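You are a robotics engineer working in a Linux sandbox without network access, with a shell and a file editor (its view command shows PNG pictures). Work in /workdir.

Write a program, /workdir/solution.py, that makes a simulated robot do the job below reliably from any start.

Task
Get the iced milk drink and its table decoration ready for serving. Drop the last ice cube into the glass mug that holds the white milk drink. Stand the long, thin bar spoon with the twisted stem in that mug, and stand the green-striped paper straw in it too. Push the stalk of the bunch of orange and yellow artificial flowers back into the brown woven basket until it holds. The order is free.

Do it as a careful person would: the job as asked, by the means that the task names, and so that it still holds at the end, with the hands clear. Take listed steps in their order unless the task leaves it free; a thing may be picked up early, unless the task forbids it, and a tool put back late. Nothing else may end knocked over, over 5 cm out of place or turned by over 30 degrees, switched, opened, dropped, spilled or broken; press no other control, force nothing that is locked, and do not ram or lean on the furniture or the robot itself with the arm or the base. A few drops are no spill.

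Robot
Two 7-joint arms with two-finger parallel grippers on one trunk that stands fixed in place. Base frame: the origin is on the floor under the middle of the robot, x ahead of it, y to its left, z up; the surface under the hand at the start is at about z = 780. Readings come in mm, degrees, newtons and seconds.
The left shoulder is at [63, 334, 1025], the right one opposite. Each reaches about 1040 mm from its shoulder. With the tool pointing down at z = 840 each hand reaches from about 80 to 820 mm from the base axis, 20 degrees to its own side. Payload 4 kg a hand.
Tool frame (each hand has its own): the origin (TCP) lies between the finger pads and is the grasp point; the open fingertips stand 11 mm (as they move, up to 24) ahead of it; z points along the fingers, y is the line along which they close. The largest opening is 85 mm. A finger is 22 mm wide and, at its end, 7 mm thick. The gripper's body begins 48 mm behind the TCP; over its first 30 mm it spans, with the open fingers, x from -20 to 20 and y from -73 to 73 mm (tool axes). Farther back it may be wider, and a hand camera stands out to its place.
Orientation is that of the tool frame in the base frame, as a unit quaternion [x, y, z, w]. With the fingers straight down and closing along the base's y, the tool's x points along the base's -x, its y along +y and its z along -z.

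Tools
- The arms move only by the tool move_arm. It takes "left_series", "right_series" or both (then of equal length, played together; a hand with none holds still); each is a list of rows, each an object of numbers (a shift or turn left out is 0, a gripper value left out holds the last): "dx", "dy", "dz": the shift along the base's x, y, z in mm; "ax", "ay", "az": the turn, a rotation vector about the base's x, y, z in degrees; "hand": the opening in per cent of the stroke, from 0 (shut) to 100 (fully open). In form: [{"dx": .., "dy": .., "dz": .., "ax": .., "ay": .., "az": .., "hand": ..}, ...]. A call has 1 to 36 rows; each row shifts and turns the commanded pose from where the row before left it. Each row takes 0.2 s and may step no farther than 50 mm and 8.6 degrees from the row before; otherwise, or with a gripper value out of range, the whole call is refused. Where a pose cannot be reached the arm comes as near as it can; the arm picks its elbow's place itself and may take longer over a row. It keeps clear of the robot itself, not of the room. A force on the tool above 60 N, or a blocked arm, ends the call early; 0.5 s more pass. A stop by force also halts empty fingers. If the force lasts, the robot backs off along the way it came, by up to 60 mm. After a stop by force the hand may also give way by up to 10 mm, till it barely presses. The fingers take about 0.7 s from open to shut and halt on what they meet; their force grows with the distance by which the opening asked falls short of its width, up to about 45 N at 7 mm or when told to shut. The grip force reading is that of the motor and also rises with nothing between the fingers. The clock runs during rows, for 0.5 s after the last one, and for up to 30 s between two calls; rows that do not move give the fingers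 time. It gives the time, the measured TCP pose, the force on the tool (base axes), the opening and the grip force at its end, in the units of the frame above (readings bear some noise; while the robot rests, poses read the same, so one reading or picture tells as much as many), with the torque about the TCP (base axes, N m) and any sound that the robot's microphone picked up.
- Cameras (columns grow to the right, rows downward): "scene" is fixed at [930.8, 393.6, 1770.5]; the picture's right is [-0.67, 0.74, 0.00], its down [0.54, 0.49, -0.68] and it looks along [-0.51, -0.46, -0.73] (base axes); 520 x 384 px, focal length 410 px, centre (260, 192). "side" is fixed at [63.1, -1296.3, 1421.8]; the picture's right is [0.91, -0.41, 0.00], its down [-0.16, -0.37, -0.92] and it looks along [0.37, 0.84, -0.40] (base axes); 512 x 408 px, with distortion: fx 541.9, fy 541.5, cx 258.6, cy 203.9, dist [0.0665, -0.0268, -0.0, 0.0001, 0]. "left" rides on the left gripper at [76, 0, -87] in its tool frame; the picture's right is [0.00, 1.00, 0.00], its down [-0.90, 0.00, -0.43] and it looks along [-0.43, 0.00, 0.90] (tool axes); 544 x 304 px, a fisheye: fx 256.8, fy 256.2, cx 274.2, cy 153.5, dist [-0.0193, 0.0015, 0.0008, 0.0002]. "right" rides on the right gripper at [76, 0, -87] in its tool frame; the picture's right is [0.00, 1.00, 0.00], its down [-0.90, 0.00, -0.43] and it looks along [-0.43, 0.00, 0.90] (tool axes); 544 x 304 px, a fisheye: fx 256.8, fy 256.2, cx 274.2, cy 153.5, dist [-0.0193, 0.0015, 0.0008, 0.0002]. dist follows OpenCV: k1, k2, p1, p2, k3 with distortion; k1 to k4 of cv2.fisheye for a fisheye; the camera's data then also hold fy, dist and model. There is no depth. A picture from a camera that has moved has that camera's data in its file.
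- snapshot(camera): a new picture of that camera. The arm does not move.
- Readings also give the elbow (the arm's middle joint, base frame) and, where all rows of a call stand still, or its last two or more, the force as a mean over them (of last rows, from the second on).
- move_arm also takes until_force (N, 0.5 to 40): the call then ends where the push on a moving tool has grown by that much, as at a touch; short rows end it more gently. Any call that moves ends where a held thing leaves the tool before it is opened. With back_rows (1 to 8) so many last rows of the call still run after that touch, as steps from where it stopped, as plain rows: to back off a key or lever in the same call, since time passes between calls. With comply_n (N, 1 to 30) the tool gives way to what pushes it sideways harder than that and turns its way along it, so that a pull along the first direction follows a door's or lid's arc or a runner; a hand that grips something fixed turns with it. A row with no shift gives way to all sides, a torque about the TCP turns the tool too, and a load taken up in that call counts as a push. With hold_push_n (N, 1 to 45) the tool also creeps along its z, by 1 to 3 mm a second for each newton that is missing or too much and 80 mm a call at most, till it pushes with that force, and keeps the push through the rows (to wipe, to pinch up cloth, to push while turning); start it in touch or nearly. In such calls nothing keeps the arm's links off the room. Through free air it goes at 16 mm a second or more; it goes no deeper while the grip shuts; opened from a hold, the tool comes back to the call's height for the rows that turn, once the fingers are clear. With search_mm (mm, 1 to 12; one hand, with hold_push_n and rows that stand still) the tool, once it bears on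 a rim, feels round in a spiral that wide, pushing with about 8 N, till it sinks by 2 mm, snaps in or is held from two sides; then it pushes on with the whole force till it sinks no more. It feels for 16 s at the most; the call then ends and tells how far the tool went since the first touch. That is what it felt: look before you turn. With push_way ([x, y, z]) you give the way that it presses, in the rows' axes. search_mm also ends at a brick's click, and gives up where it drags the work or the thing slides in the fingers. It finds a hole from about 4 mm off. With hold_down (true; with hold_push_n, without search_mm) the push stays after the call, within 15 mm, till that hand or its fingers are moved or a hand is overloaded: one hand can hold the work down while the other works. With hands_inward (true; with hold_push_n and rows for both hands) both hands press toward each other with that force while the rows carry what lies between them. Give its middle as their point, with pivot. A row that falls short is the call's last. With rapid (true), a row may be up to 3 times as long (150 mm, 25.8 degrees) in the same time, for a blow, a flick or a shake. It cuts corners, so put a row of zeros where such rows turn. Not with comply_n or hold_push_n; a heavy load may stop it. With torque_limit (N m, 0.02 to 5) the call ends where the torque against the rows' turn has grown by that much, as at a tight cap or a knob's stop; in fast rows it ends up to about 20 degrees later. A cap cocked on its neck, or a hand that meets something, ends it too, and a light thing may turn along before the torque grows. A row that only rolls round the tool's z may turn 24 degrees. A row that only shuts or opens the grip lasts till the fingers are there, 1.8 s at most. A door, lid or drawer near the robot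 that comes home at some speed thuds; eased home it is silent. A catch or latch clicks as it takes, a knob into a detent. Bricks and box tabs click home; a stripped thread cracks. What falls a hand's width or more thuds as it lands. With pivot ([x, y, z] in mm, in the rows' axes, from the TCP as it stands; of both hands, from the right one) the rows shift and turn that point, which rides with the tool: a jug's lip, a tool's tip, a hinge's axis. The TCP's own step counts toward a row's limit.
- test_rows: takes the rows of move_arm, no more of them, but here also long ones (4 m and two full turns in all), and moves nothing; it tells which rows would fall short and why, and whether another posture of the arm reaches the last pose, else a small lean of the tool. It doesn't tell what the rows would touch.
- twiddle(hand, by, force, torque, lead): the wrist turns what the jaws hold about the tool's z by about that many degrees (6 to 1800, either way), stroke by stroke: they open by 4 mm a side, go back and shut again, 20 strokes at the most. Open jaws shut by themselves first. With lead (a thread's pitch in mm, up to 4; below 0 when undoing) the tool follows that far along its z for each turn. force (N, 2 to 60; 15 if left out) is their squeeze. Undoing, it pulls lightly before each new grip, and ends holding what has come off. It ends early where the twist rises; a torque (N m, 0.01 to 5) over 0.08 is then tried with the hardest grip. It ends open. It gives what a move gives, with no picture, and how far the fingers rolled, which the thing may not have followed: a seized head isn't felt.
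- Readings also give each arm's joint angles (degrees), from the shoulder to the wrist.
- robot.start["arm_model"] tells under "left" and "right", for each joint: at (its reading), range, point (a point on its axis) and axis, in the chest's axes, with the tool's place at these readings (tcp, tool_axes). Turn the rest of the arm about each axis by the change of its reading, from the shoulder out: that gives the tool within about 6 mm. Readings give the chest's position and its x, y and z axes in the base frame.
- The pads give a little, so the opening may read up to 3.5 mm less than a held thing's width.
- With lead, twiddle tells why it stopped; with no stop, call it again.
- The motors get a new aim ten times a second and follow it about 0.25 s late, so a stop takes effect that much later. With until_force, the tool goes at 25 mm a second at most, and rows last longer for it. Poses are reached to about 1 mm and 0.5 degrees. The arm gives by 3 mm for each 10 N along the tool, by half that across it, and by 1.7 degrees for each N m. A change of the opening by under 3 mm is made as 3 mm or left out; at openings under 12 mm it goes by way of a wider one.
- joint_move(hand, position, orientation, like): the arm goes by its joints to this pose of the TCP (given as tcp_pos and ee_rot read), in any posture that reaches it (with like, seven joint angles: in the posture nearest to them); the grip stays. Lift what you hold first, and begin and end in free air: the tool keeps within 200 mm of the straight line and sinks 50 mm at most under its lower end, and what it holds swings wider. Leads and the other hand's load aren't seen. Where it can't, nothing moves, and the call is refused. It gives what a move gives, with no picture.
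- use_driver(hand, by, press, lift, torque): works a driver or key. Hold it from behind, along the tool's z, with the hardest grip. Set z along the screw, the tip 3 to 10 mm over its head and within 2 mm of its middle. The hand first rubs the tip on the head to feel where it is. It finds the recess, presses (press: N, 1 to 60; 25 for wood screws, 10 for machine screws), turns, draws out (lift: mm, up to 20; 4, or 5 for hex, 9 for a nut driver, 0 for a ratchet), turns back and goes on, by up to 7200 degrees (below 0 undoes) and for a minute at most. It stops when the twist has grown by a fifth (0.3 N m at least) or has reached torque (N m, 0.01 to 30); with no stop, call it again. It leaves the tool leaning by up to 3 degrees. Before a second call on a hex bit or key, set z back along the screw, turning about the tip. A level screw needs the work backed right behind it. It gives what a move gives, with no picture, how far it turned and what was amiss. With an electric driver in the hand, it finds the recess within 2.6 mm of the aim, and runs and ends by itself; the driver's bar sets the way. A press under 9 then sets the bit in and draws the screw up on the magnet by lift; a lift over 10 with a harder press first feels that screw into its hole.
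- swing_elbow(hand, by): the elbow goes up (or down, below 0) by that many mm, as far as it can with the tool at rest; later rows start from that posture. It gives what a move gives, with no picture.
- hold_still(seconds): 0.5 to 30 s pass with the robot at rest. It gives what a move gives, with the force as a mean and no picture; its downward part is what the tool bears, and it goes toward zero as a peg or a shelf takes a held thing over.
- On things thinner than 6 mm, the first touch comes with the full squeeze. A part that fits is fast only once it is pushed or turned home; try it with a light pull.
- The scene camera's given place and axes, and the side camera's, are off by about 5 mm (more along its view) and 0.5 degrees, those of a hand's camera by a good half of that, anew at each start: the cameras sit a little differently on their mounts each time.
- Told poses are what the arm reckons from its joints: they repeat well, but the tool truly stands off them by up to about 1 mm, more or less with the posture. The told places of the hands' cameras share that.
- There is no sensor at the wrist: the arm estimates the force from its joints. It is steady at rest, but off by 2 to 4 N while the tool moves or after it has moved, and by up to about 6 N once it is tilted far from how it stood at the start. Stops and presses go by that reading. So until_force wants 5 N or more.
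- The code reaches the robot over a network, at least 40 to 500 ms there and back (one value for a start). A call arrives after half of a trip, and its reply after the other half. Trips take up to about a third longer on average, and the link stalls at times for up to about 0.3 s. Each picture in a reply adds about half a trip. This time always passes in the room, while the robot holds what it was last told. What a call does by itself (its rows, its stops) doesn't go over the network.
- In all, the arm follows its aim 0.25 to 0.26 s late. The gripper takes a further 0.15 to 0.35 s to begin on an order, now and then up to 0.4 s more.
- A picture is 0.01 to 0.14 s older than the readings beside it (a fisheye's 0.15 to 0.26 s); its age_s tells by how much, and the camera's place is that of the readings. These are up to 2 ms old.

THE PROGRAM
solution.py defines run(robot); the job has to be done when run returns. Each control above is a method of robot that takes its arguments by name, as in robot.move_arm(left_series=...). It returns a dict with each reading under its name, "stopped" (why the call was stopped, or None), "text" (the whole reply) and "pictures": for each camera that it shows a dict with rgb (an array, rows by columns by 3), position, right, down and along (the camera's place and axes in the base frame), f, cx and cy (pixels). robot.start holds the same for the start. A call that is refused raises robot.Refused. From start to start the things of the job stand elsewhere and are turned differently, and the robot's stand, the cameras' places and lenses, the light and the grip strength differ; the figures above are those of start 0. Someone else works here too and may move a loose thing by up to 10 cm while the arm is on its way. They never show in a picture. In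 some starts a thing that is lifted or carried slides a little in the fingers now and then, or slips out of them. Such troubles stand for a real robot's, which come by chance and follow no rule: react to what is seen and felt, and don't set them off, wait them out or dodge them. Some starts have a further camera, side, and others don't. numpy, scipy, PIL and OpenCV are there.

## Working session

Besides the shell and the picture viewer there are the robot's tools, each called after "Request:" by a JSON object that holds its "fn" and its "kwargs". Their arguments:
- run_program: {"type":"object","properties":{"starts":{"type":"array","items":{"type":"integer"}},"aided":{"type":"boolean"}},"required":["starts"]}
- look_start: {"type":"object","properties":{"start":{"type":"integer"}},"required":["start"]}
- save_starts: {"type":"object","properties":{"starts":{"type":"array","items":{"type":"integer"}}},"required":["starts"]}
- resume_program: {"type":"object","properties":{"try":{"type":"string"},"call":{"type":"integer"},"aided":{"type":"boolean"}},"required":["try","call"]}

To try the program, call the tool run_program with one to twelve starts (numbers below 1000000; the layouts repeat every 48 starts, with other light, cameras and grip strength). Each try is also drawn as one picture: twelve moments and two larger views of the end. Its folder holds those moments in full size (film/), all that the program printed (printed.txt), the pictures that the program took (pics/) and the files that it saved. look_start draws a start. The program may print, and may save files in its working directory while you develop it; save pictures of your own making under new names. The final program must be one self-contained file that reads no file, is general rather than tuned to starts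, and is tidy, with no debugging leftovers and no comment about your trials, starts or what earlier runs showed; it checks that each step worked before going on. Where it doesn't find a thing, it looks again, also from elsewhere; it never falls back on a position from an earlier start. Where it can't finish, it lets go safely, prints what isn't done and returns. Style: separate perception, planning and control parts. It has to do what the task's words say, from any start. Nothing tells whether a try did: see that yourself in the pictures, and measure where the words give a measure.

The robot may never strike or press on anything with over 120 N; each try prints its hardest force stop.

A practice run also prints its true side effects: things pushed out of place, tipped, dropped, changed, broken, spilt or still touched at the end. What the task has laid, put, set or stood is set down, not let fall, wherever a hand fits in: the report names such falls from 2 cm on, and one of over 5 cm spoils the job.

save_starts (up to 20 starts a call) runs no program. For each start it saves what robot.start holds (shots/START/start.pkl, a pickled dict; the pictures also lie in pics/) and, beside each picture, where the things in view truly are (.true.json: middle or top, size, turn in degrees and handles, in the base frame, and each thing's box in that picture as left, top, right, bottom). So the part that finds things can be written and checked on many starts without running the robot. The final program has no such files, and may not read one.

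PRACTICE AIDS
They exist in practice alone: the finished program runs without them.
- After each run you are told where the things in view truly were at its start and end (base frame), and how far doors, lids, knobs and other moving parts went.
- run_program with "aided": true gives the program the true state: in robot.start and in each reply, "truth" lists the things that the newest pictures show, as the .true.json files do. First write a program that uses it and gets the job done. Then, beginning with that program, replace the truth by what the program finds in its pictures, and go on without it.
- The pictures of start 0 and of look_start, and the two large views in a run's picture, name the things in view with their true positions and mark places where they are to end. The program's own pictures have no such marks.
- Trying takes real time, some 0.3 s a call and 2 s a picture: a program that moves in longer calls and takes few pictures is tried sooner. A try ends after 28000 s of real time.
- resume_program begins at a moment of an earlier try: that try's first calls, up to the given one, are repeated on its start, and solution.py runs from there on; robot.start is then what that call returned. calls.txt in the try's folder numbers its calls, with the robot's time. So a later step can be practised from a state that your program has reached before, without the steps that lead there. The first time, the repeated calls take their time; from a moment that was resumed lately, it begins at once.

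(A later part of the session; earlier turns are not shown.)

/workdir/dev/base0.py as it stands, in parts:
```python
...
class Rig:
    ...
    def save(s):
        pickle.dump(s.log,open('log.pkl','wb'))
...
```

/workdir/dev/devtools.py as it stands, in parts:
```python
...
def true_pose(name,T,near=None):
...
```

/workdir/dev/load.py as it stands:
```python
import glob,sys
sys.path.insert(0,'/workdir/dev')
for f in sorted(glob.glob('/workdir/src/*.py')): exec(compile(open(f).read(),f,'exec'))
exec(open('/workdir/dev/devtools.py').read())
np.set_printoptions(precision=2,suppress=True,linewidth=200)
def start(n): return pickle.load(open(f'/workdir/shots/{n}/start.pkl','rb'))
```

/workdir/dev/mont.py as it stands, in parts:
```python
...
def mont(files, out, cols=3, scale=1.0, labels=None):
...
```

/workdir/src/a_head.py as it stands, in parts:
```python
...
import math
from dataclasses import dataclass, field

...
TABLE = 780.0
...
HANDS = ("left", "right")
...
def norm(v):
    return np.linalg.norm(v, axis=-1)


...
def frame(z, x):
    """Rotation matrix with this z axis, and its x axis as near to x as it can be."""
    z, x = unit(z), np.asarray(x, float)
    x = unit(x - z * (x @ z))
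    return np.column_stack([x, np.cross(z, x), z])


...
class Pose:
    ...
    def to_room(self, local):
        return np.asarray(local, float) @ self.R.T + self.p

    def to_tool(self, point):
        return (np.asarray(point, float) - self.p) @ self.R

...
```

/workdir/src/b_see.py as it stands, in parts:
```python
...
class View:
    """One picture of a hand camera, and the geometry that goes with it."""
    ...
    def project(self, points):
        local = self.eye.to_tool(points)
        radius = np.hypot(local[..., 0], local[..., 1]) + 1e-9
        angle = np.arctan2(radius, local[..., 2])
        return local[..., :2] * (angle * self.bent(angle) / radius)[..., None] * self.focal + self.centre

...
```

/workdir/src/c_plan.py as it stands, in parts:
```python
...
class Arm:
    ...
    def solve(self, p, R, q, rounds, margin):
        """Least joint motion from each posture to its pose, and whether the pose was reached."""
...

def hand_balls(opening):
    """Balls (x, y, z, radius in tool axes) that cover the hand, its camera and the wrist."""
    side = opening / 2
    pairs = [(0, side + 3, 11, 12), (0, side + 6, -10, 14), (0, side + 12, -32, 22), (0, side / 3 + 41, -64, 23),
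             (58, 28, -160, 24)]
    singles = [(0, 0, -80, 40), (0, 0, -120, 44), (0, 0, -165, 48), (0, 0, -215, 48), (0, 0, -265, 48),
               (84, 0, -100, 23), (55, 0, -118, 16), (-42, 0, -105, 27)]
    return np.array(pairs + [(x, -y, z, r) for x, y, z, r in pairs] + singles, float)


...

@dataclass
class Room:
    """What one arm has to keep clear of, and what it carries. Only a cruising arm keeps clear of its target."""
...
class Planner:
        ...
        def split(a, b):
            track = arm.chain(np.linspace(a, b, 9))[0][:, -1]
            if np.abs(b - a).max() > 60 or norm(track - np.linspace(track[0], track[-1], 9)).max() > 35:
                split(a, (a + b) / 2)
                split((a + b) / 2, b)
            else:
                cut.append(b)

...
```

```bash
cd /workdir; cat dev/mont.py; cat >> dev/load.py <<'EOF'

from mont import mont
RUNS=sorted(glob.glob('/workdir/runs/046_*')+glob.glob('/workdir/runs/047_*'))
def views_of(d,mounts=None):
    out=[]
    for k,e in enumerate(pickle.load(open(d+'/log.pkl','rb'))):
        v=View(e['picture'],Pose(*e['tool']),e['opening'],e['mount'] if mounts is None else mounts[e['hand']])
        v.tag,v.hand,v.truth,v.k,v.reading=e['tag'],e['hand'],e['truth'],k,e['reading']; out.append(v)
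    return out
def show(ims,cols,scale=1,lab=None):
    if os.path.exists('/workdir/tmp/m.png'): os.remove('/workdir/tmp/m.png')
    mont([np.ascontiguousarray(i if i.ndim==3 else np.dstack([i]*3)).astype(np.uint8) for i in ims],'/workdir/tmp/m.png',cols,scale,lab)
EOF
cat > tmp/c2.py <<'EOF'
exec(open('dev/load.py').read())
V=views_of('runs/047_start101')
print([(v.k,v.hand[0],v.tag) for v in V])
show([v.rgb for v in V[:8]]+[v.rgb for v in views_of('runs/047_start110')[4:8]],3,0.92)
EOF
python tmp/c2.py
```

```text
import sys, numpy as np
from PIL import Image, ImageDraw
def mont(files, out, cols=3, scale=1.0, labels=None):
    ims=[Image.open(f).convert('RGB') if isinstance(f,str) else Image.fromarray(f) for f in files]
    ims=[im.resize((int(im.width*scale),int(im.height*scale)),Image.LANCZOS) for im in ims]
    w=max(i.width for i in ims); h=max(i.height for i in ims)
    rows=(len(ims)+cols-1)//cols
    M=Image.new('RGB',(w*cols,h*rows))
    for k,im in enumerate(ims):
        if labels: ImageDraw.Draw(im).text((3,3),str(labels[k]),fill=(255,255,0))
        M.paste(im,((k%cols)*w,(k//cols)*h))
    M.save(out)
if __name__=='__main__':
    mont(sys.argv[4:],sys.argv[1],int(sys.argv[2]),float(sys.argv[3]),[a.split('/')[-1] for a in sys.argv[4:]])
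[(0, 'l', 'survey'), (1, 'l', 'survey'), (2, 'l', 'survey'), (3, 'l', 'survey'), (4, 'r', 'survey'), (5, 'r', 'survey'), (6, 'r', 'survey'), (7, 'r', 'survey'), (8, 'r', 'hover ice'), (9, 'r', 'near ice'), (10, 'r', 'hover ice'), (11, 'r', 'near ice'), (12, 'r', 'at ice'), (13, 'r', 'shut ice'), (14, 'r', 'up ice'), (15, 'r', 'hover mug'), (16, 'r', 'release ice'), (17, 'r', 'check ice'), (18, 'l', 'side bunch'), (19, 'l', 'side bunch'), (20, 'l', 'hover bunch'), (21, 'l', 'near bunch'), (22, 'l', 'at bunch'), (23, 'l', 'shut bunch'), (24, 'l', 'up bunch'), (25, 'r', 'above basket'), (26, 'l', 'hover hole'), (27, 'l', 'slit 40'), (28, 'l', 'slit 15'), (29, 'l', 'entered'), (30, 'r', 'hover bunch'), (31, 'r', 'near bunch'), (32, 'r', 'at crown'), (33, 'r', 'shut crown'), (34, 'l', 'opened'), (35, 'l', 'backed'), (36, 'l', 'pressed'), (37, 'l', 'check bunch'), (38, 'r', 'check bunch'), (39, 'r', 'hover straw'), (40, 'r', 'near straw'), (41, 'r', 'at straw'), (42, 'r', 'shut straw'), (43, 'r', 'up straw'), (44, 'l', 'watch straw mug'), (45, 'l', 'mouth straw'), (46, 'l', 'bottom straw'), (47, 'l', 'check straw'), (48, 'r', 'check straw'), (49, 'r', 'hover spoon'), (50, 'r', 'near spoon'), (51, 'r', 'at spoon'), (52, 'r', 'shut spoon'), (53, 'r', 'up spoon'), (54, 'l', 'watch spoon mug'), (55, 'l', 'mouth spoon'), (56, 'l', 'bottom spoon'), (57, 'l', 'check spoon'), (58, 'r', 'check spoon')]
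```

View /workdir/tmp/m.png

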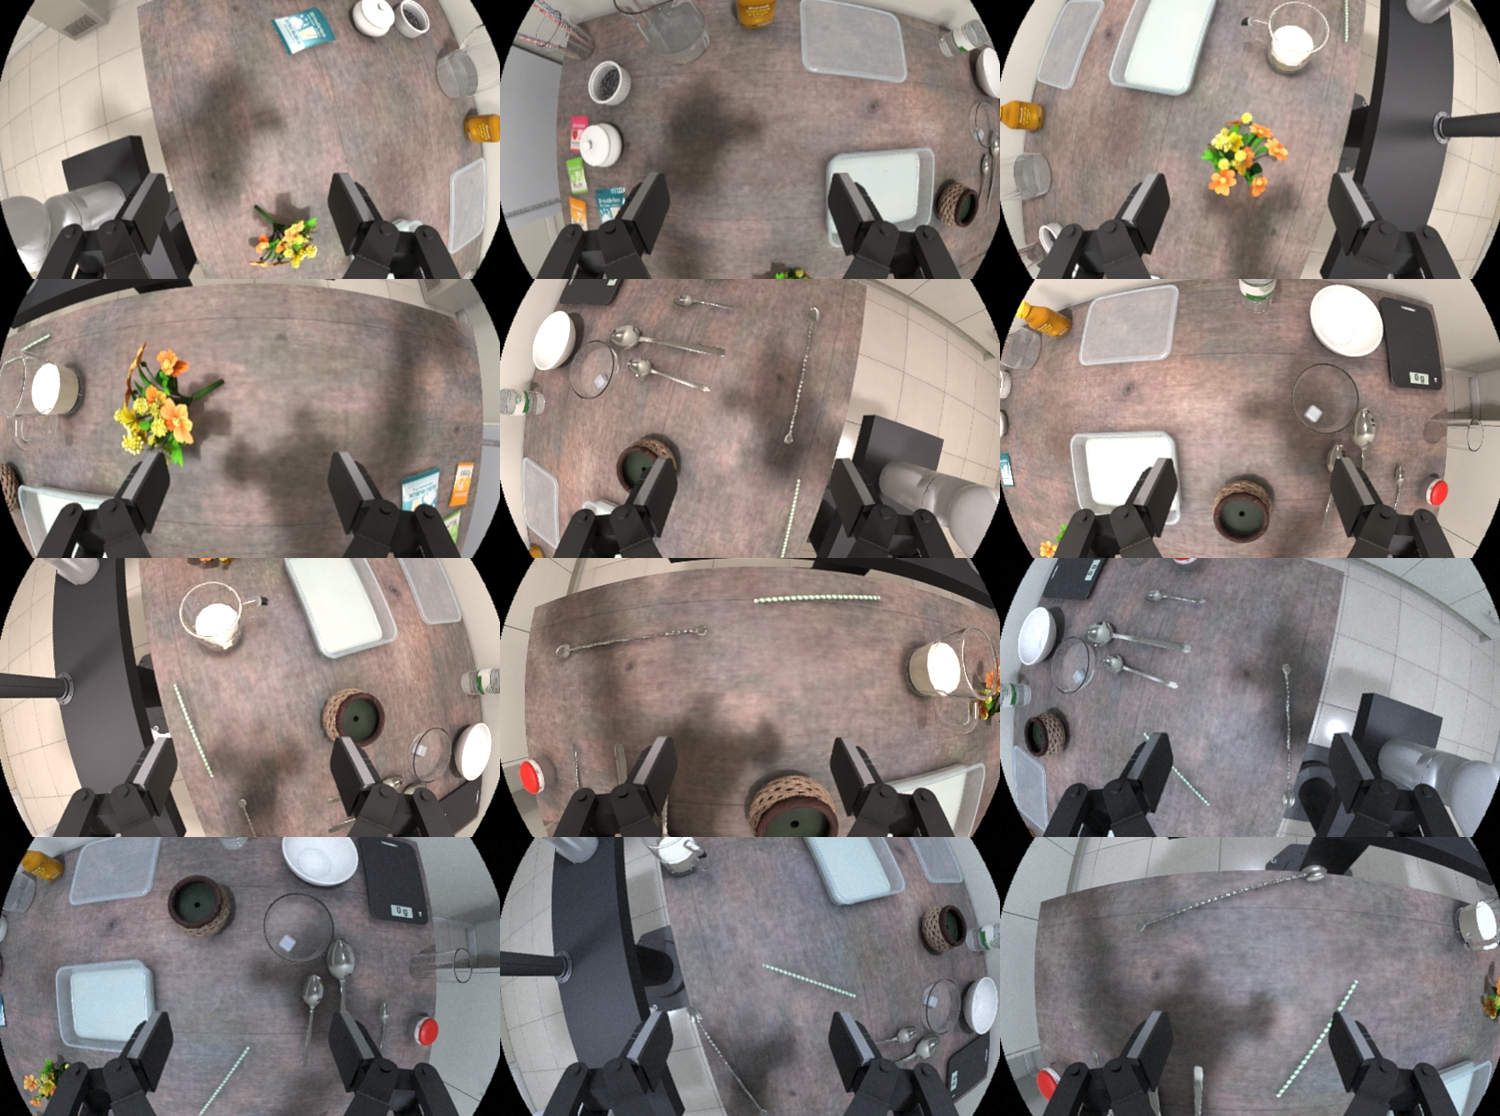

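```bash
cd /workdir; python - <<'EOF'
import re
s=open('src/c_plan.py').read()
a=s.index('def hand_balls'); b=s.index('@dataclass\nclass Room')
print(s[a:b])
EOF
cat > tmp/c3.py <<'EOF'
exec(open('dev/load.py').read())
V=views_of('runs/047_start101'); ims=[]
for k in (0,9,13,21,24,31,33,40,43):
    v=V[k]; im=((v.rgb/255.)**.6*255).astype(np.uint8); s=v.opening/2
    for y in (1,-1):
        for (x0,x1,y0,y1,z0,z1) in ((-11,11,s,s+7,-14,24-13*(v.opening/85)**2),):
            pts=np.array(list(itertools.product((x0,x1),(y*y0,y*y1),(z0,z1))),float)
            h=cv2.convexHull(v.project(v.tool.to_room(pts)).astype(np.float32)); cv2.polylines(im,[h.round().astype(int)],True,(255,0,0),1)
    for b in hand_balls(v.opening)[[0,1,2,3,5,6,7,8]]:
        c=v.tool.to_room(b[:3]); p=v.project(c); cv2.circle(im,tuple(p.round().astype(int).tolist()),int(v.focal[0]*np.arcsin(b[3]/norm(c-v.eye.p))),(0,255,0),1)
    cv2.circle(im,tuple(v.centre.round().astype(int).tolist()),265,(0,255,255),1)
    ims.append(im)
show(ims,3,.95)
EOF
python tmp/c3.py
```

```text
def hand_balls(opening):
    """Balls (x, y, z, radius in tool axes) that cover the hand, its camera and the wrist."""
    side = opening / 2
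    pairs = [(0, side + 3, 11, 12), (0, side + 6, -10, 14), (0, side + 12, -32, 22), (0, side / 3 + 41, -64, 23),
             (58, 28, -160, 24)]
    singles = [(0, 0, -80, 40), (0, 0, -120, 44), (0, 0, -165, 48), (0, 0, -215, 48), (0, 0, -265, 48),
               (84, 0, -100, 23), (55, 0, -118, 16), (-42, 0, -105, 27)]
    return np.array(pairs + [(x, -y, z, r) for x, y, z, r in pairs] + singles, float)


def rod_balls(a, b, radius):
    """Balls along the line from a to b."""
    count = max(2, math.ceil(norm(np.subtract(b, a)) / max(radius, 15)) + 1)
    return np.column_stack([np.linspace(a, b, count), np.full(count, radius)])
```

View /workdir/tmp/m.png

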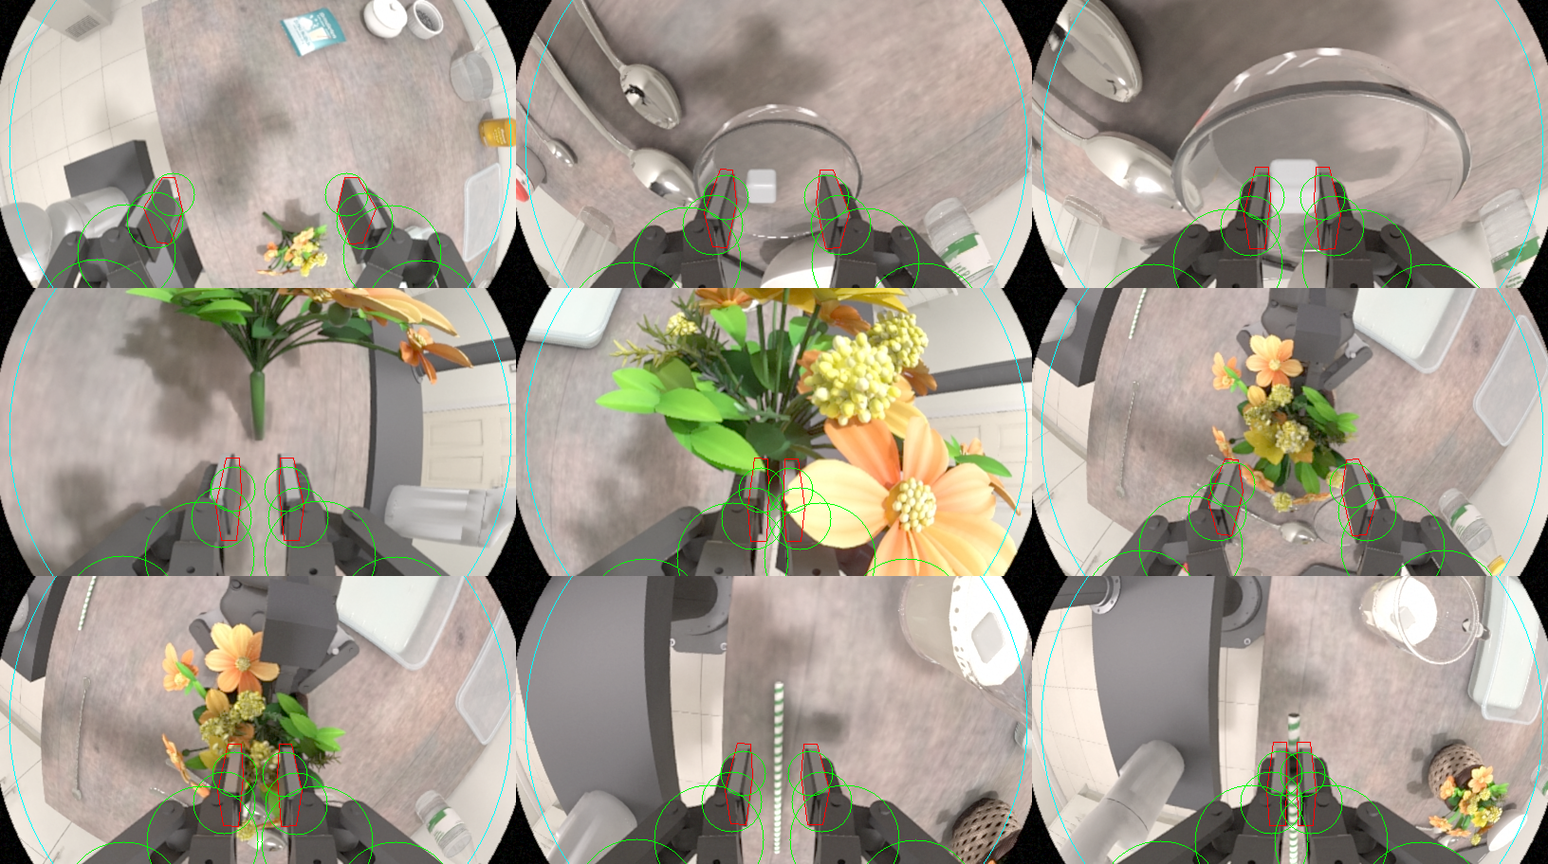

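```bash
cd /workdir; cat > src/b_see.py <<'EOF'
# ======================================================================================
# Perception
# ======================================================================================

WORKTOP = np.array([[190.0, -680.0], [1030.0, 680.0]])


def blur(image, sigma):
    return cv2.GaussianBlur(np.asarray(image, np.float32), (0, 0), sigma)


def ramp(values, low, high):
    return np.clip((values - low) / (high - low), 0, 1).astype(np.float32)


@dataclass
class Mounting:
    """What has been learnt of a hand camera: its error on the mount (shift, rotation vector) and its colour cast."""
    error: np.ndarray = field(default_factory=lambda: np.zeros(6))
    cast: np.ndarray = field(default_factory=lambda: np.ones(3))


class View:
    """One picture of a hand camera, the geometry that goes with it, and maps of what its pixels look like."""

    FIELD = 1.03

    def __init__(self, picture, tool, opening, mounting):
        self.rgb, self.tool, self.opening, self.mounting = picture["rgb"], tool, opening, mounting
        self.focal = np.array([picture["f"], picture.get("fy", picture["f"])])
        self.centre = np.array([picture["cx"], picture["cy"]])
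        self.lens = np.array(picture["dist"][:4], float)
        self.told = Pose(np.array(picture["position"], float), frame(picture["along"], picture["right"]))

    @property
    def eye(self):
        error = self.mounting.error
        return self.told * Pose(error[:3], Rotation.from_rotvec(error[3:], degrees=True).as_matrix())

    def bent(self, angle):
        return 1 + angle ** 2 * np.polyval(self.lens[::-1], angle ** 2)

    def project(self, points):
        local = self.eye.to_tool(points)
        radius = np.hypot(local[..., 0], local[..., 1]) + 1e-9
        angle = np.minimum(np.arctan2(radius, local[..., 2]), 1.5)
        return local[..., :2] * (angle * self.bent(angle) / radius)[..., None] * self.focal + self.centre

    def rays(self, pixels):
        flat = (np.asarray(pixels, float) - self.centre) / self.focal
        angle = radius = norm(flat) + 1e-9
        for _ in range(4):
            angle = radius / self.bent(angle)
        return np.concatenate([flat * (np.sin(angle) / radius)[..., None], np.cos(angle)[..., None]], -1) @ self.eye.R.T

    def on_level(self, pixels, z):
        rays = self.rays(pixels)
        return self.eye.p + rays * (z - self.eye.p[2]) / rays[..., 2:]

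    def sample(self, points, *maps):
        """How far each point is in plain view (0 to 1), followed by the values of the maps there."""
        pixels = self.project(points).astype(np.float32)
        table = pixels.reshape(-1, pixels.shape[-2], 2)
        return [cv2.remap(image, table, None, cv2.INTER_LINEAR).reshape(pixels.shape[:-1] + image.shape[2:])
                for image in (self.clear,) + maps]

    @cached_property
    def clear(self):
        """1 where the room is seen, 0 on the fingers and outside the lens's circle."""
        rows, columns = np.indices(self.rgb.shape[:2])
        mask = (norm((np.dstack([columns, rows]) - self.centre) / self.focal) < self.FIELD).astype(np.uint8)
        side, tip = self.opening / 2, 24 - 13 * (self.opening / 85) ** 2
        pad = [(11, side - 1, tip + 2), (11, side + 9, tip + 2), (11, side - 1, -16), (14, side + 15, -12)]
        knuckle = [(14, side + 2, -12), (14, side + 17, -12), (18, side + 32, -34), (18, side / 3 + 66, -70),
                   (18, max(side - 14, 7), -55)]
        for part, sign in itertools.product((pad, knuckle), (1, -1)):
            corners = [(x * front, y * sign, z) for x, y, z in part for front in (1, -1)]
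            outline = cv2.convexHull(self.project(self.tool.to_room(corners)).round().astype(np.int32))
            cv2.fillConvexPoly(mask, outline, 0)
        return cv2.erode(mask, np.ones((3, 3), np.uint8), borderValue=0).astype(np.float32)

    @cached_property
    def colour(self):
        return (self.rgb / 255 / self.mounting.cast).astype(np.float32)

    @cached_property
    def light(self):
        """Logarithm of the brightness, in which shade and exposure only add a constant."""
        return np.log(self.rgb.mean(2, dtype=np.float32) / 255 + 0.04)


class Sheet:
    """A level grid of points, on which pictures are laid flat."""

    def __init__(self, low, high, pitch):
        self.low, self.pitch = np.asarray(low, float)[:2], pitch
        counts = np.ceil((np.asarray(high)[:2] - self.low) / pitch).astype(int) + 1
        self.xy = self.low + pitch * np.moveaxis(np.indices(counts), 0, -1)

    def at(self, z):
        return np.dstack([self.xy, np.full(self.xy.shape[:2], z)])


def calibrate(views):
    """Learns a camera's colour cast from the table, and its error on the mount from the table's grain,
    which has to lie in the same place in all views."""
    mounting, sheet, half, reach = views[0].mounting, Sheet(*WORKTOP, 2.0), 16, 7
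    table = sheet.at(TABLE)
    flats, tints = [], []
    for view in views:
        seen, light, rgb = view.sample(table, view.light, view.rgb)
        seen = (seen > 0.99) & (norm(table - view.eye.p) < 1.5 * (view.eye.p[2] - TABLE))
        grain = blur(light, 0.8) - blur(light, 4)
        flats.append((np.tanh(grain / 0.05), ndimage.minimum_filter(seen, 2 * (half + reach) + 1, mode="constant")))
        tints.append(np.log(rgb[seen] + 1.0) - np.log(rgb[seen] + 1.0).mean(1, keepdims=True))
    mounting.cast = np.exp(np.median(np.vstack(tints), 0))

    pairs = []
    for (a, (flat_a, seen_a)), (b, (flat_b, seen_b)) in itertools.combinations(zip(views, flats), 2):
        spots, shifts, weights = [], [], []
        for i, j in np.argwhere((seen_a & seen_b)[::12, ::12]) * 12:
            wide = half + reach
            match = cv2.matchTemplate(flat_b[i - wide:i + wide + 1, j - wide:j + wide + 1],
                                      flat_a[i - half:i + half + 1, j - half:j + half + 1], cv2.TM_CCOEFF_NORMED)
            u, v = np.unravel_index(match.argmax(), match.shape)
            if match[u, v] < 0.45 or max(abs(u - reach), abs(v - reach)) == reach:
                continue
            top = match[u - 1:u + 2, v - 1:v + 2]
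            slope = np.array([top[2, 1] - top[0, 1], top[1, 2] - top[1, 0]]) / 2
            twist = (top[0, 2] + top[2, 0] - top[0, 0] - top[2, 2]) / 4
            bend = np.array([[-np.diff(top[:, 1], 2)[0], twist], [twist, -np.diff(top[1], 2)[0]]])
            if np.linalg.eigvalsh(bend)[0] > 0.01:
                spots.append(table[i, j])
                shifts.append([*(sheet.pitch * (np.array([u, v]) - reach + np.linalg.solve(bend, slope))), 0])
                weights.append(np.linalg.cholesky(bend / (1.1 - match[u, v])))
        if spots:
            pairs.append((a, a.project(spots), b, b.project(np.add(spots, shifts)), np.array(weights)))

    def misfit(error):
        mounting.error = error
        apart = [np.einsum("ni,nij->nj", (a.on_level(in_a, TABLE) - b.on_level(in_b, TABLE))[:, :2], weights).ravel()
                 for a, in_a, b, in_b, weights in pairs]
        return np.concatenate(apart + [error / [5, 5, 5, 0.7, 0.7, 0.7]])

    for scale in (2.0, 0.3):
        mounting.error = optimize.least_squares(misfit, mounting.error, loss="cauchy", f_scale=scale).x
    calibrate.info = sum(len(p[1]) for p in pairs), np.median(np.abs(misfit(mounting.error)))  # DEV
    for view in views:
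        view.__dict__.pop("clear", None)


EOF
sed -i 's/^from dataclasses import dataclass, field/from dataclasses import dataclass, field\nfrom functools import cached_property/' src/a_head.py
python - <<'EOF'
s=open('/workdir/dev/load.py').read()
a=s.index('def views_of'); b=s.index('def show')
s=s[:a]+'''def views_of(d,cal=True):
    out=[]; M={h:Mounting() for h in HANDS}
    for k,e in enumerate(pickle.load(open(d+'/log.pkl','rb'))):
        v=View(e['picture'],Pose(*e['tool']),e['opening'],M[e['hand']])
        v.tag,v.hand,v.truth,v.k,v.reading=e['tag'],e['hand'],e['truth'],k,e['reading']; out.append(v)
    if cal:
        f=d+'/cal.pkl'
        if not os.path.exists(f):
            for h in HANDS: calibrate([v for v in out if v.hand==h and v.tag=='survey'][:4])
            pickle.dump({h:(M[h].error,M[h].cast) for h in HANDS},open(f,'wb'))
        for h,(e,c) in pickle.load(open(f,'rb')).items(): M[h].error,M[h].cast=e,c
    return out
'''+s[b:]
open('/workdir/dev/load.py','w').write(s)
EOF
cat > tmp/c4.py <<'EOF'
exec(open('dev/load.py').read())
for d in RUNS:
    V=views_of(d,False)
    for h in HANDS:
        t=time.time(); S=[v for v in V if v.hand==h and v.tag=='survey'][:4]; calibrate(S)
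        e=S[0].mounting.error.copy(); info=calibrate.info; c=S[0].mounting.cast
        loo=[]
        for k in range(4):
            S[0].mounting.error=np.zeros(6); calibrate(S[:k]+S[k+1:]); loo.append(S[0].mounting.error-e)
        print(d[-8:],h[0],e,info[0],round(info[1],2),c,'loo',np.abs(loo).max(0))
EOF
python tmp/c4.py
```

```text
_start13 l [-0.2   3.5   3.05 -0.23  0.08 -0.22] 399 0.12 [1.1  0.97 0.94] loo [0.19 0.5  0.49 0.08 0.02 0.03]
_start13 r [ 3.36 -0.63 -2.13 -0.36  0.2  -0.13] 414 0.29 [1.07 0.97 0.97] loo [0.64 1.66 2.07 0.28 0.02 0.22]
6_start2 l [ 0.95  1.18  4.75 -0.3   0.05 -0.42] 379 0.15 [1.11 0.98 0.92] loo [0.15 0.68 0.3  0.07 0.01 0.04]
6_start2 r [ 0.22  0.91 -3.05  0.03 -0.07  0.11] 393 0.22 [1.16 0.98 0.88] loo [0.62 0.85 1.17 0.13 0.05 0.17]
start100 l [ 1.27 -1.05 -4.74 -0.17  0.03 -0.24] 397 0.25 [1.16 0.98 0.89] loo [0.7  1.64 2.35 0.16 0.12 0.23]
start100 r [ 0.62  2.01  9.79 -0.02 -0.02 -0.5 ] 452 0.24 [1.15 0.96 0.9 ] loo [0.85 0.98 1.1  0.15 0.07 0.13]
start101 l [ 3.43  2.68  4.51 -0.27 -0.26  0.25] 464 0.15 [1.1  0.99 0.93] loo [0.46 0.43 0.57 0.06 0.03 0.17]
start101 r [ 0.37 -1.14  1.2  -0.31 -0.17 -0.01] 468 0.18 [1.12 0.98 0.91] loo [0.37 0.83 0.6  0.17 0.03 0.14]
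start102 l [-0.9   0.1  -0.83  0.02  0.17 -0.13] 412 0.15 [1.05 0.99 0.96] loo [0.39 0.78 1.2  0.14 0.07 0.08]
start102 r [ 0.79  1.32  3.26 -0.28 -0.37 -0.12] 454 0.26 [1.1  0.97 0.93] loo [1.57 1.57 1.81 0.28 0.24 0.04]
start103 l [ 1.52 -4.96 -2.18 -0.44 -0.11  0.13] 404 0.19 [1.13 0.97 0.92] loo [0.39 1.41 0.67 0.13 0.03 0.15]
start103 r [ 2.88 -0.62  4.48 -0.01  0.18  0.15] 446 0.18 [1.17 0.95 0.9 ] loo [0.51 0.52 0.43 0.08 0.07 0.03]
start104 l [ 3.8   1.89  2.48 -0.21 -0.31 -0.43] 425 0.19 [1.1  0.98 0.93] loo [0.47 1.41 1.88 0.14 0.15 0.16]
start104 r [-1.85  2.45 -4.84  0.28  0.09  0.17] 431 0.22 [1.1  0.97 0.93] loo [0.51 0.65 0.68 0.09 0.04 0.13]
start105 l [-4.54  0.53  2.02  0.13  0.16  0.  ] 345 0.19 [1.09 0.98 0.93] loo [0.39 1.52 2.05 0.23 0.06 0.2 ]
start105 r [ 3.51  0.87 -1.56 -0.01  0.29  0.3 ] 425 0.24 [1.04 0.98 0.97] loo [0.42 1.6  2.23 0.24 0.09 0.14]
start106 l [-0.61 -2.48 -6.87  0.12 -0.21  0.32] 384 0.21 [1.06 0.98 0.96] loo [0.65 1.61 2.12 0.24 0.13 0.22]
start106 r [ 2.28  3.27 -4.8   0.37  0.01 -0.06] 361 0.26 [1.09 0.98 0.94] loo [1.89 1.58 3.82 0.25 0.4  0.16]
start107 l [ 4.48  1.15 -0.46  0.2  -0.16 -0.07] 350 0.15 [1.12 0.98 0.91] loo [0.39 0.88 1.14 0.13 0.08 0.13]
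start107 r [ 2.06  3.28  5.29 -0.07  0.19  0.19] 432 0.22 [1.09 0.97 0.94] loo [0.96 1.09 1.91 0.12 0.16 0.31]
start108 l [ 0.36 -3.27 -0.4  -0.01 -0.2  -0.19] 419 0.14 [1.08 0.97 0.96] loo [0.5  0.87 0.49 0.09 0.05 0.05]
start108 r [ 1.93  2.51  2.69 -0.05 -0.05  0.01] 434 0.19 [1.05 0.97 0.99] loo [0.6  1.93 1.07 0.18 0.07 0.11]
start109 l [ 0.97  3.3  -5.09  0.14 -0.03 -0.18] 392 0.16 [1.06 0.99 0.95] loo [0.3  0.86 0.86 0.08 0.02 0.15]
start109 r [ 1.42  0.87 -0.49  0.26 -0.18 -0.15] 401 0.23 [1.09 0.98 0.94] loo [0.4  1.26 0.8  0.17 0.06 0.14]
start110 l [ 2.49 -0.68 -0.35  0.05 -0.1   0.21] 410 0.13 [1.02 0.98 1.  ] loo [0.24 1.21 0.33 0.17 0.04 0.04]
start110 r [ 1.6   3.08  1.89 -0.13  0.04  0.07] 446 0.26 [1.   0.98 1.02] loo [1.02 0.6  0.48 0.09 0.12 0.1 ]
start111 l [ 1.14 -0.34 -0.53  0.07  0.07  0.1 ] 376 0.12 [1.1  1.   0.91] loo [0.22 0.63 0.38 0.08 0.01 0.04]
start111 r [ 0.35  3.53 -3.01  0.23  0.23  0.04] 417 0.19 [1.13 0.99 0.89] loo [0.56 1.56 0.62 0.16 0.11 0.14]
```

```bash
cd /workdir; cat > tmp/c5.py <<'EOF'
exec(open('dev/load.py').read())
ims=[]
for cal in (False,True):
  for d in RUNS[:12]:
    V=views_of(d,cal)
    v=[v for v in V if v.tag=='near ice'][0]
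    y,z=np.meshgrid(np.arange(-40,40.01,.33),np.arange(35,-25,-.33))
    pts=v.tool.to_room(np.dstack([np.full_like(y,11),y,z]))
    c,im=v.sample(pts,v.rgb); im=((im/255.)**.5*255).astype(np.uint8)
    s=v.opening/2; tip=24-13*(v.opening/85)**2
    for yy in (-s,s): im[::4,int((yy+40)*3)]=(255,0,0)
    im[int((35-tip)*3),::4]=(255,0,0)
    im[np.abs(c-.5)<.3]=(0,255,0)
    ims.append(im)
show(ims,6,1)
EOF
python tmp/c5.py
```

```text
(no output)
```

View /workdir/tmp/m.png

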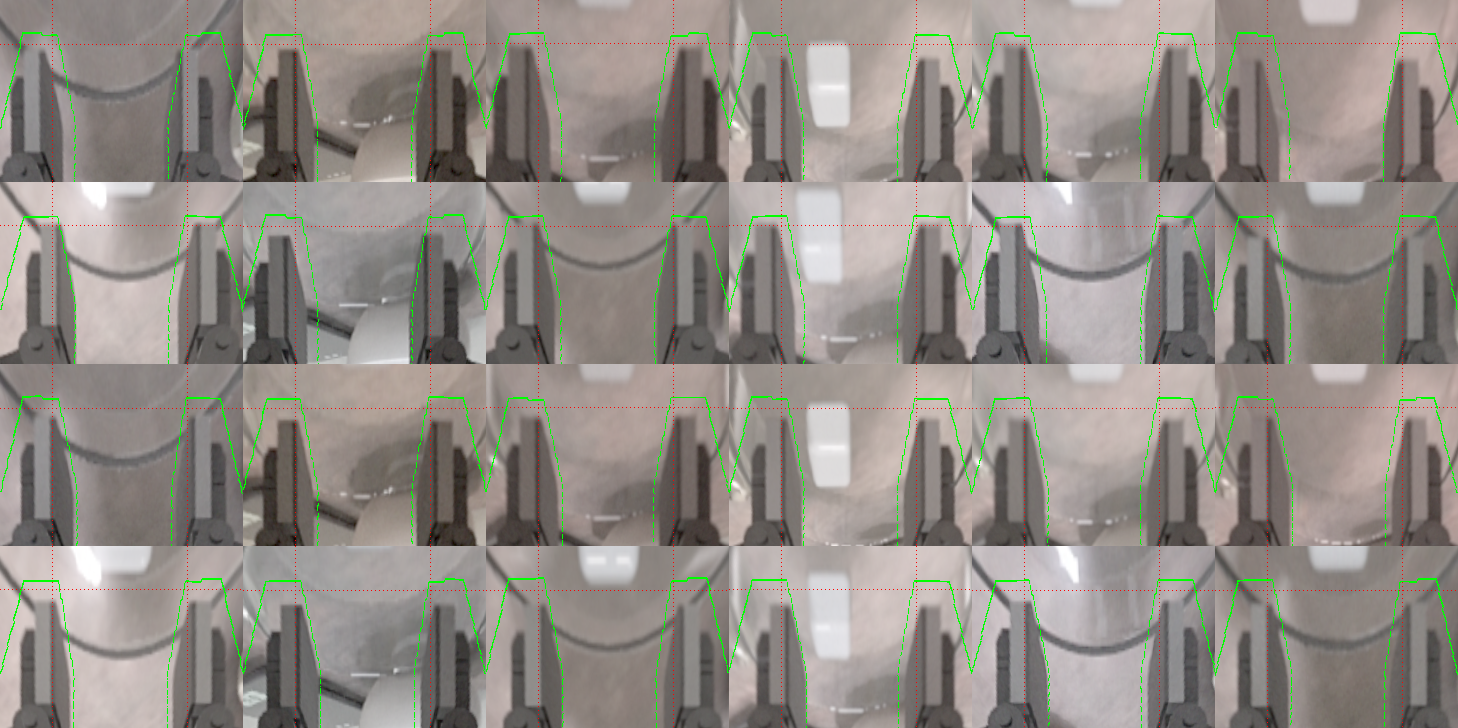

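```bash
cd /workdir; cat > tmp/c6.py <<'EOF'
exec(open('dev/load.py').read())
name,z,half=sys.argv[1],float(sys.argv[2]),float(sys.argv[3]); tags=sys.argv[4].split(','); n=int(sys.argv[5]); size=int(sys.argv[6])
ims=[];lab=[]
for d in RUNS:
    V=views_of(d); got=0
    for v in V:
        if not any(t in v.tag for t in tags): continue
        P=true_pose(name,v.truth)
        if P is None: continue
        p=P.p if name not in STICK_LENGTH else P.to_room([0,0,STICK_LENGTH[name]/2])
        S=Sheet(p[:2]-half,p[:2]+half,2*half/size); c,im=v.sample(S.at(z),v.colour)
        if c.mean()<.6: continue
        ims.append(np.clip(im,0,1)**.75*255*(.4+.6*c[...,None])); lab.append(f'{d[-3:]} {v.k}'); got+=1
        if got==n: break
show(ims,1530//size,1,lab)
EOF
python tmp/c6.py mug 845 110 survey,mug,"check ice" 6 128
```

```text
(no output)
```

View /workdir/tmp/m.png

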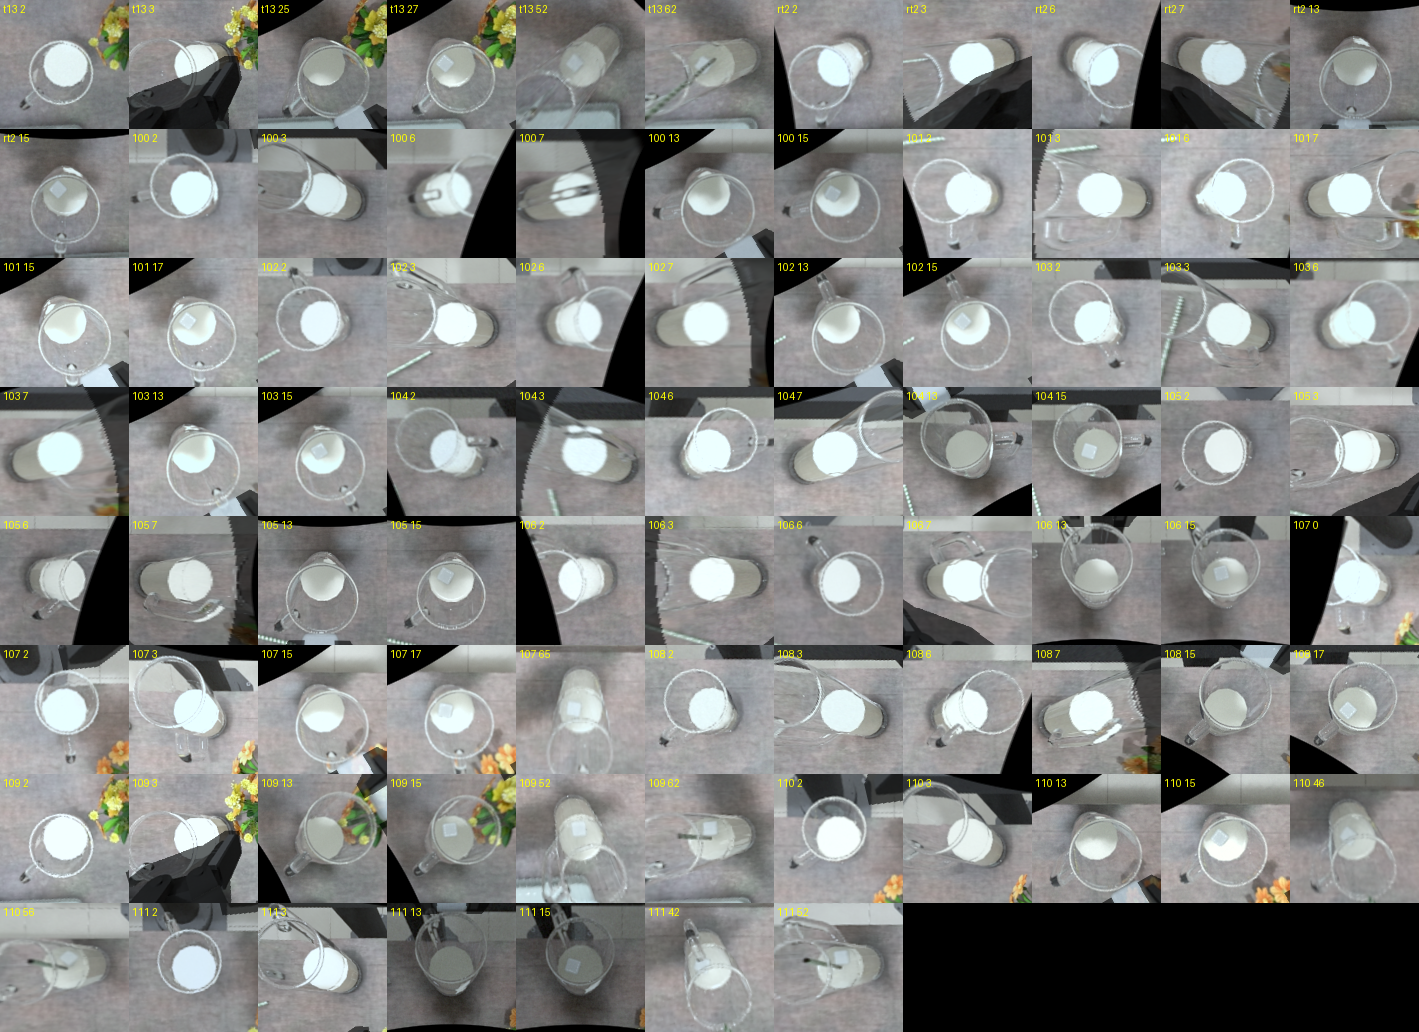

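```bash
cd /workdir; python tmp/c6.py ice 807 60 survey,"hover ice","near ice" 5 116; cp tmp/m.png tmp/m1.png; python tmp/c6.py basket 842 80 survey,above 4 116; python -c "
from PIL import Image
a=Image.open('tmp/m1.png');b=Image.open('tmp/m.png');m=Image.new('RGB',(a.width,a.height+b.height));m.paste(a,(0,0));m.paste(b,(0,a.height));m.save('tmp/m.png')"
```

```text
(no output)
```

View /workdir/tmp/m.png

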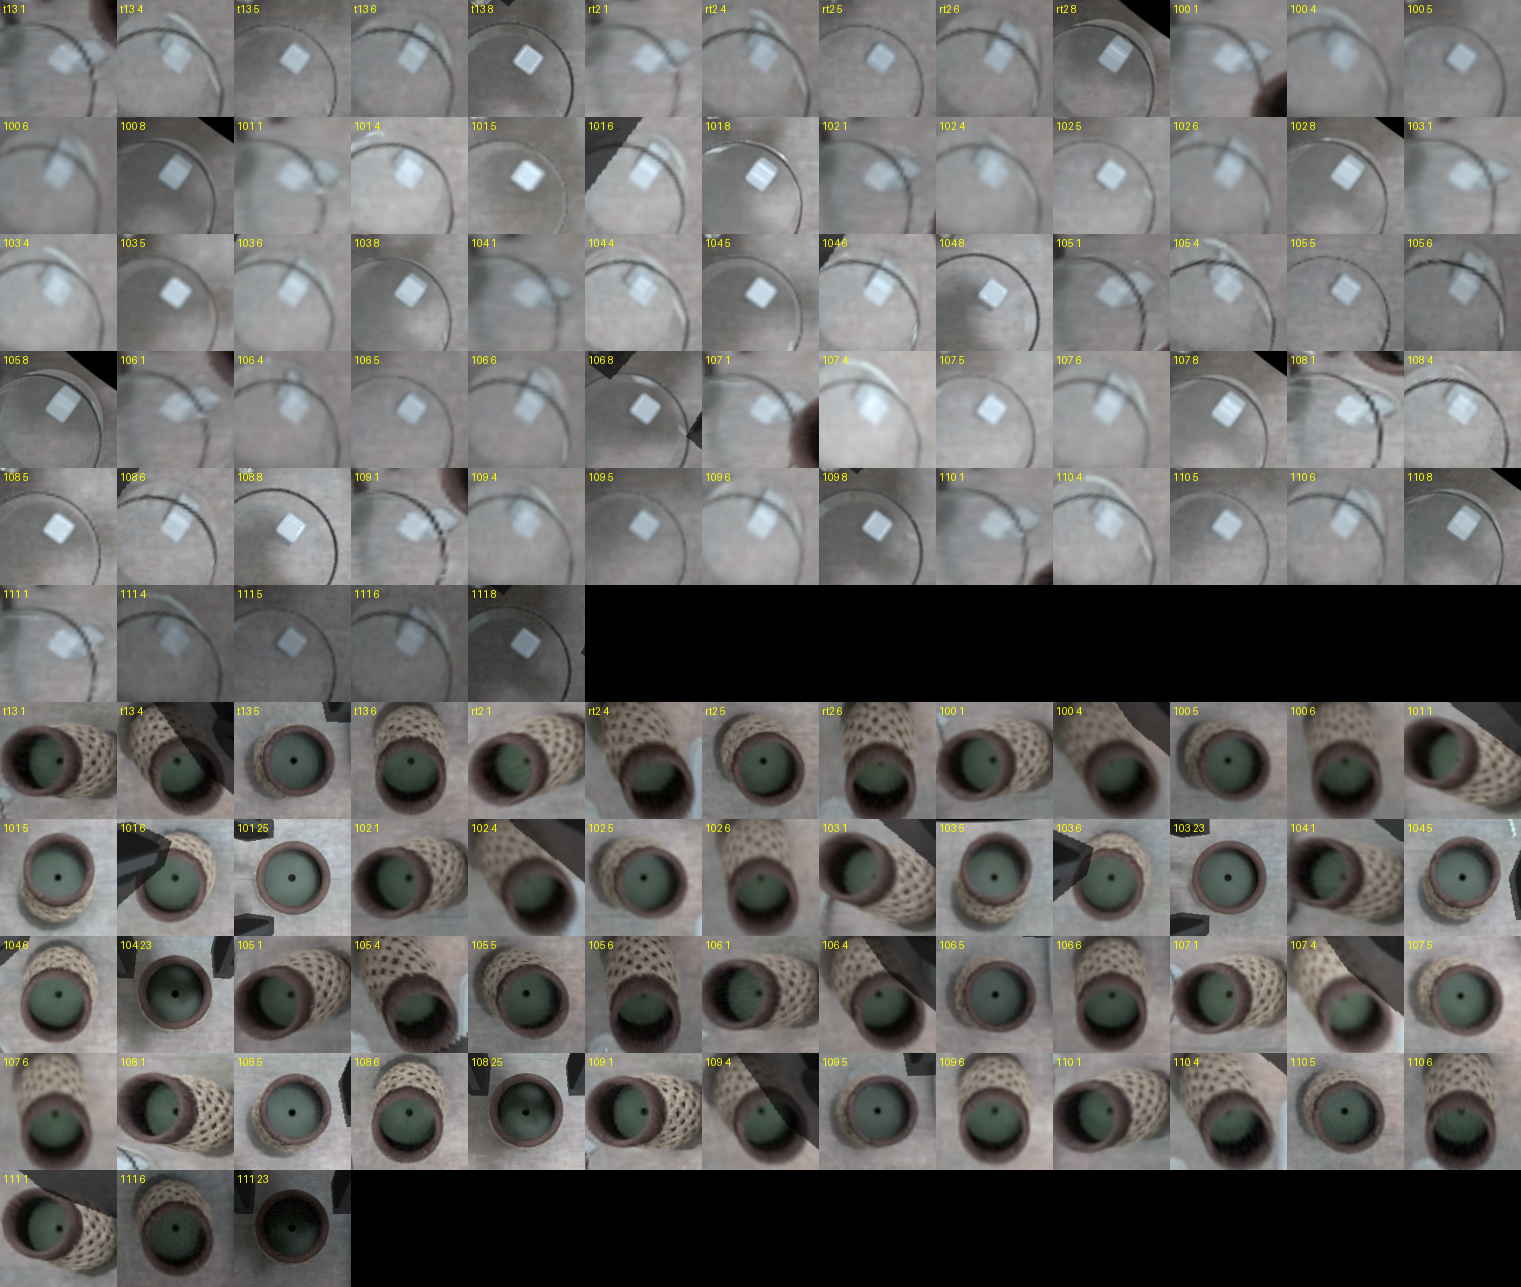

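```bash
cd /workdir; cat > tmp/c7.py <<'EOF'
exec(open('dev/load.py').read())
name=sys.argv[1]; tags=sys.argv[2].split(','); n=int(sys.argv[3]); ims=[];lab=[]
for d in RUNS:
    V=views_of(d); got=0
    for v in V:
        if not any(t in v.tag for t in tags): continue
        P=true_pose(name,v.truth)
        if P is None: continue
        s,t=np.meshgrid(np.arange(-20,STICK_LENGTH[name]+20,.66),np.arange(-22,22,.66))
        c,im=v.sample(P.to_room(np.dstack([0*s,t,s])),v.colour)
        if c.mean()<.5: continue
        ims.append(np.clip(im,0,1)**.75*255*(.4+.6*c[...,None])); lab.append(f'{d[-3:]} {v.k} {v.tag[:5]}'); got+=1
        if got==n: break
show(ims,1530//ims[0].shape[1],1,lab)
EOF
python tmp/c7.py spoon survey,"hover spoon","near spoon" 4
```

```text
(no output)
```

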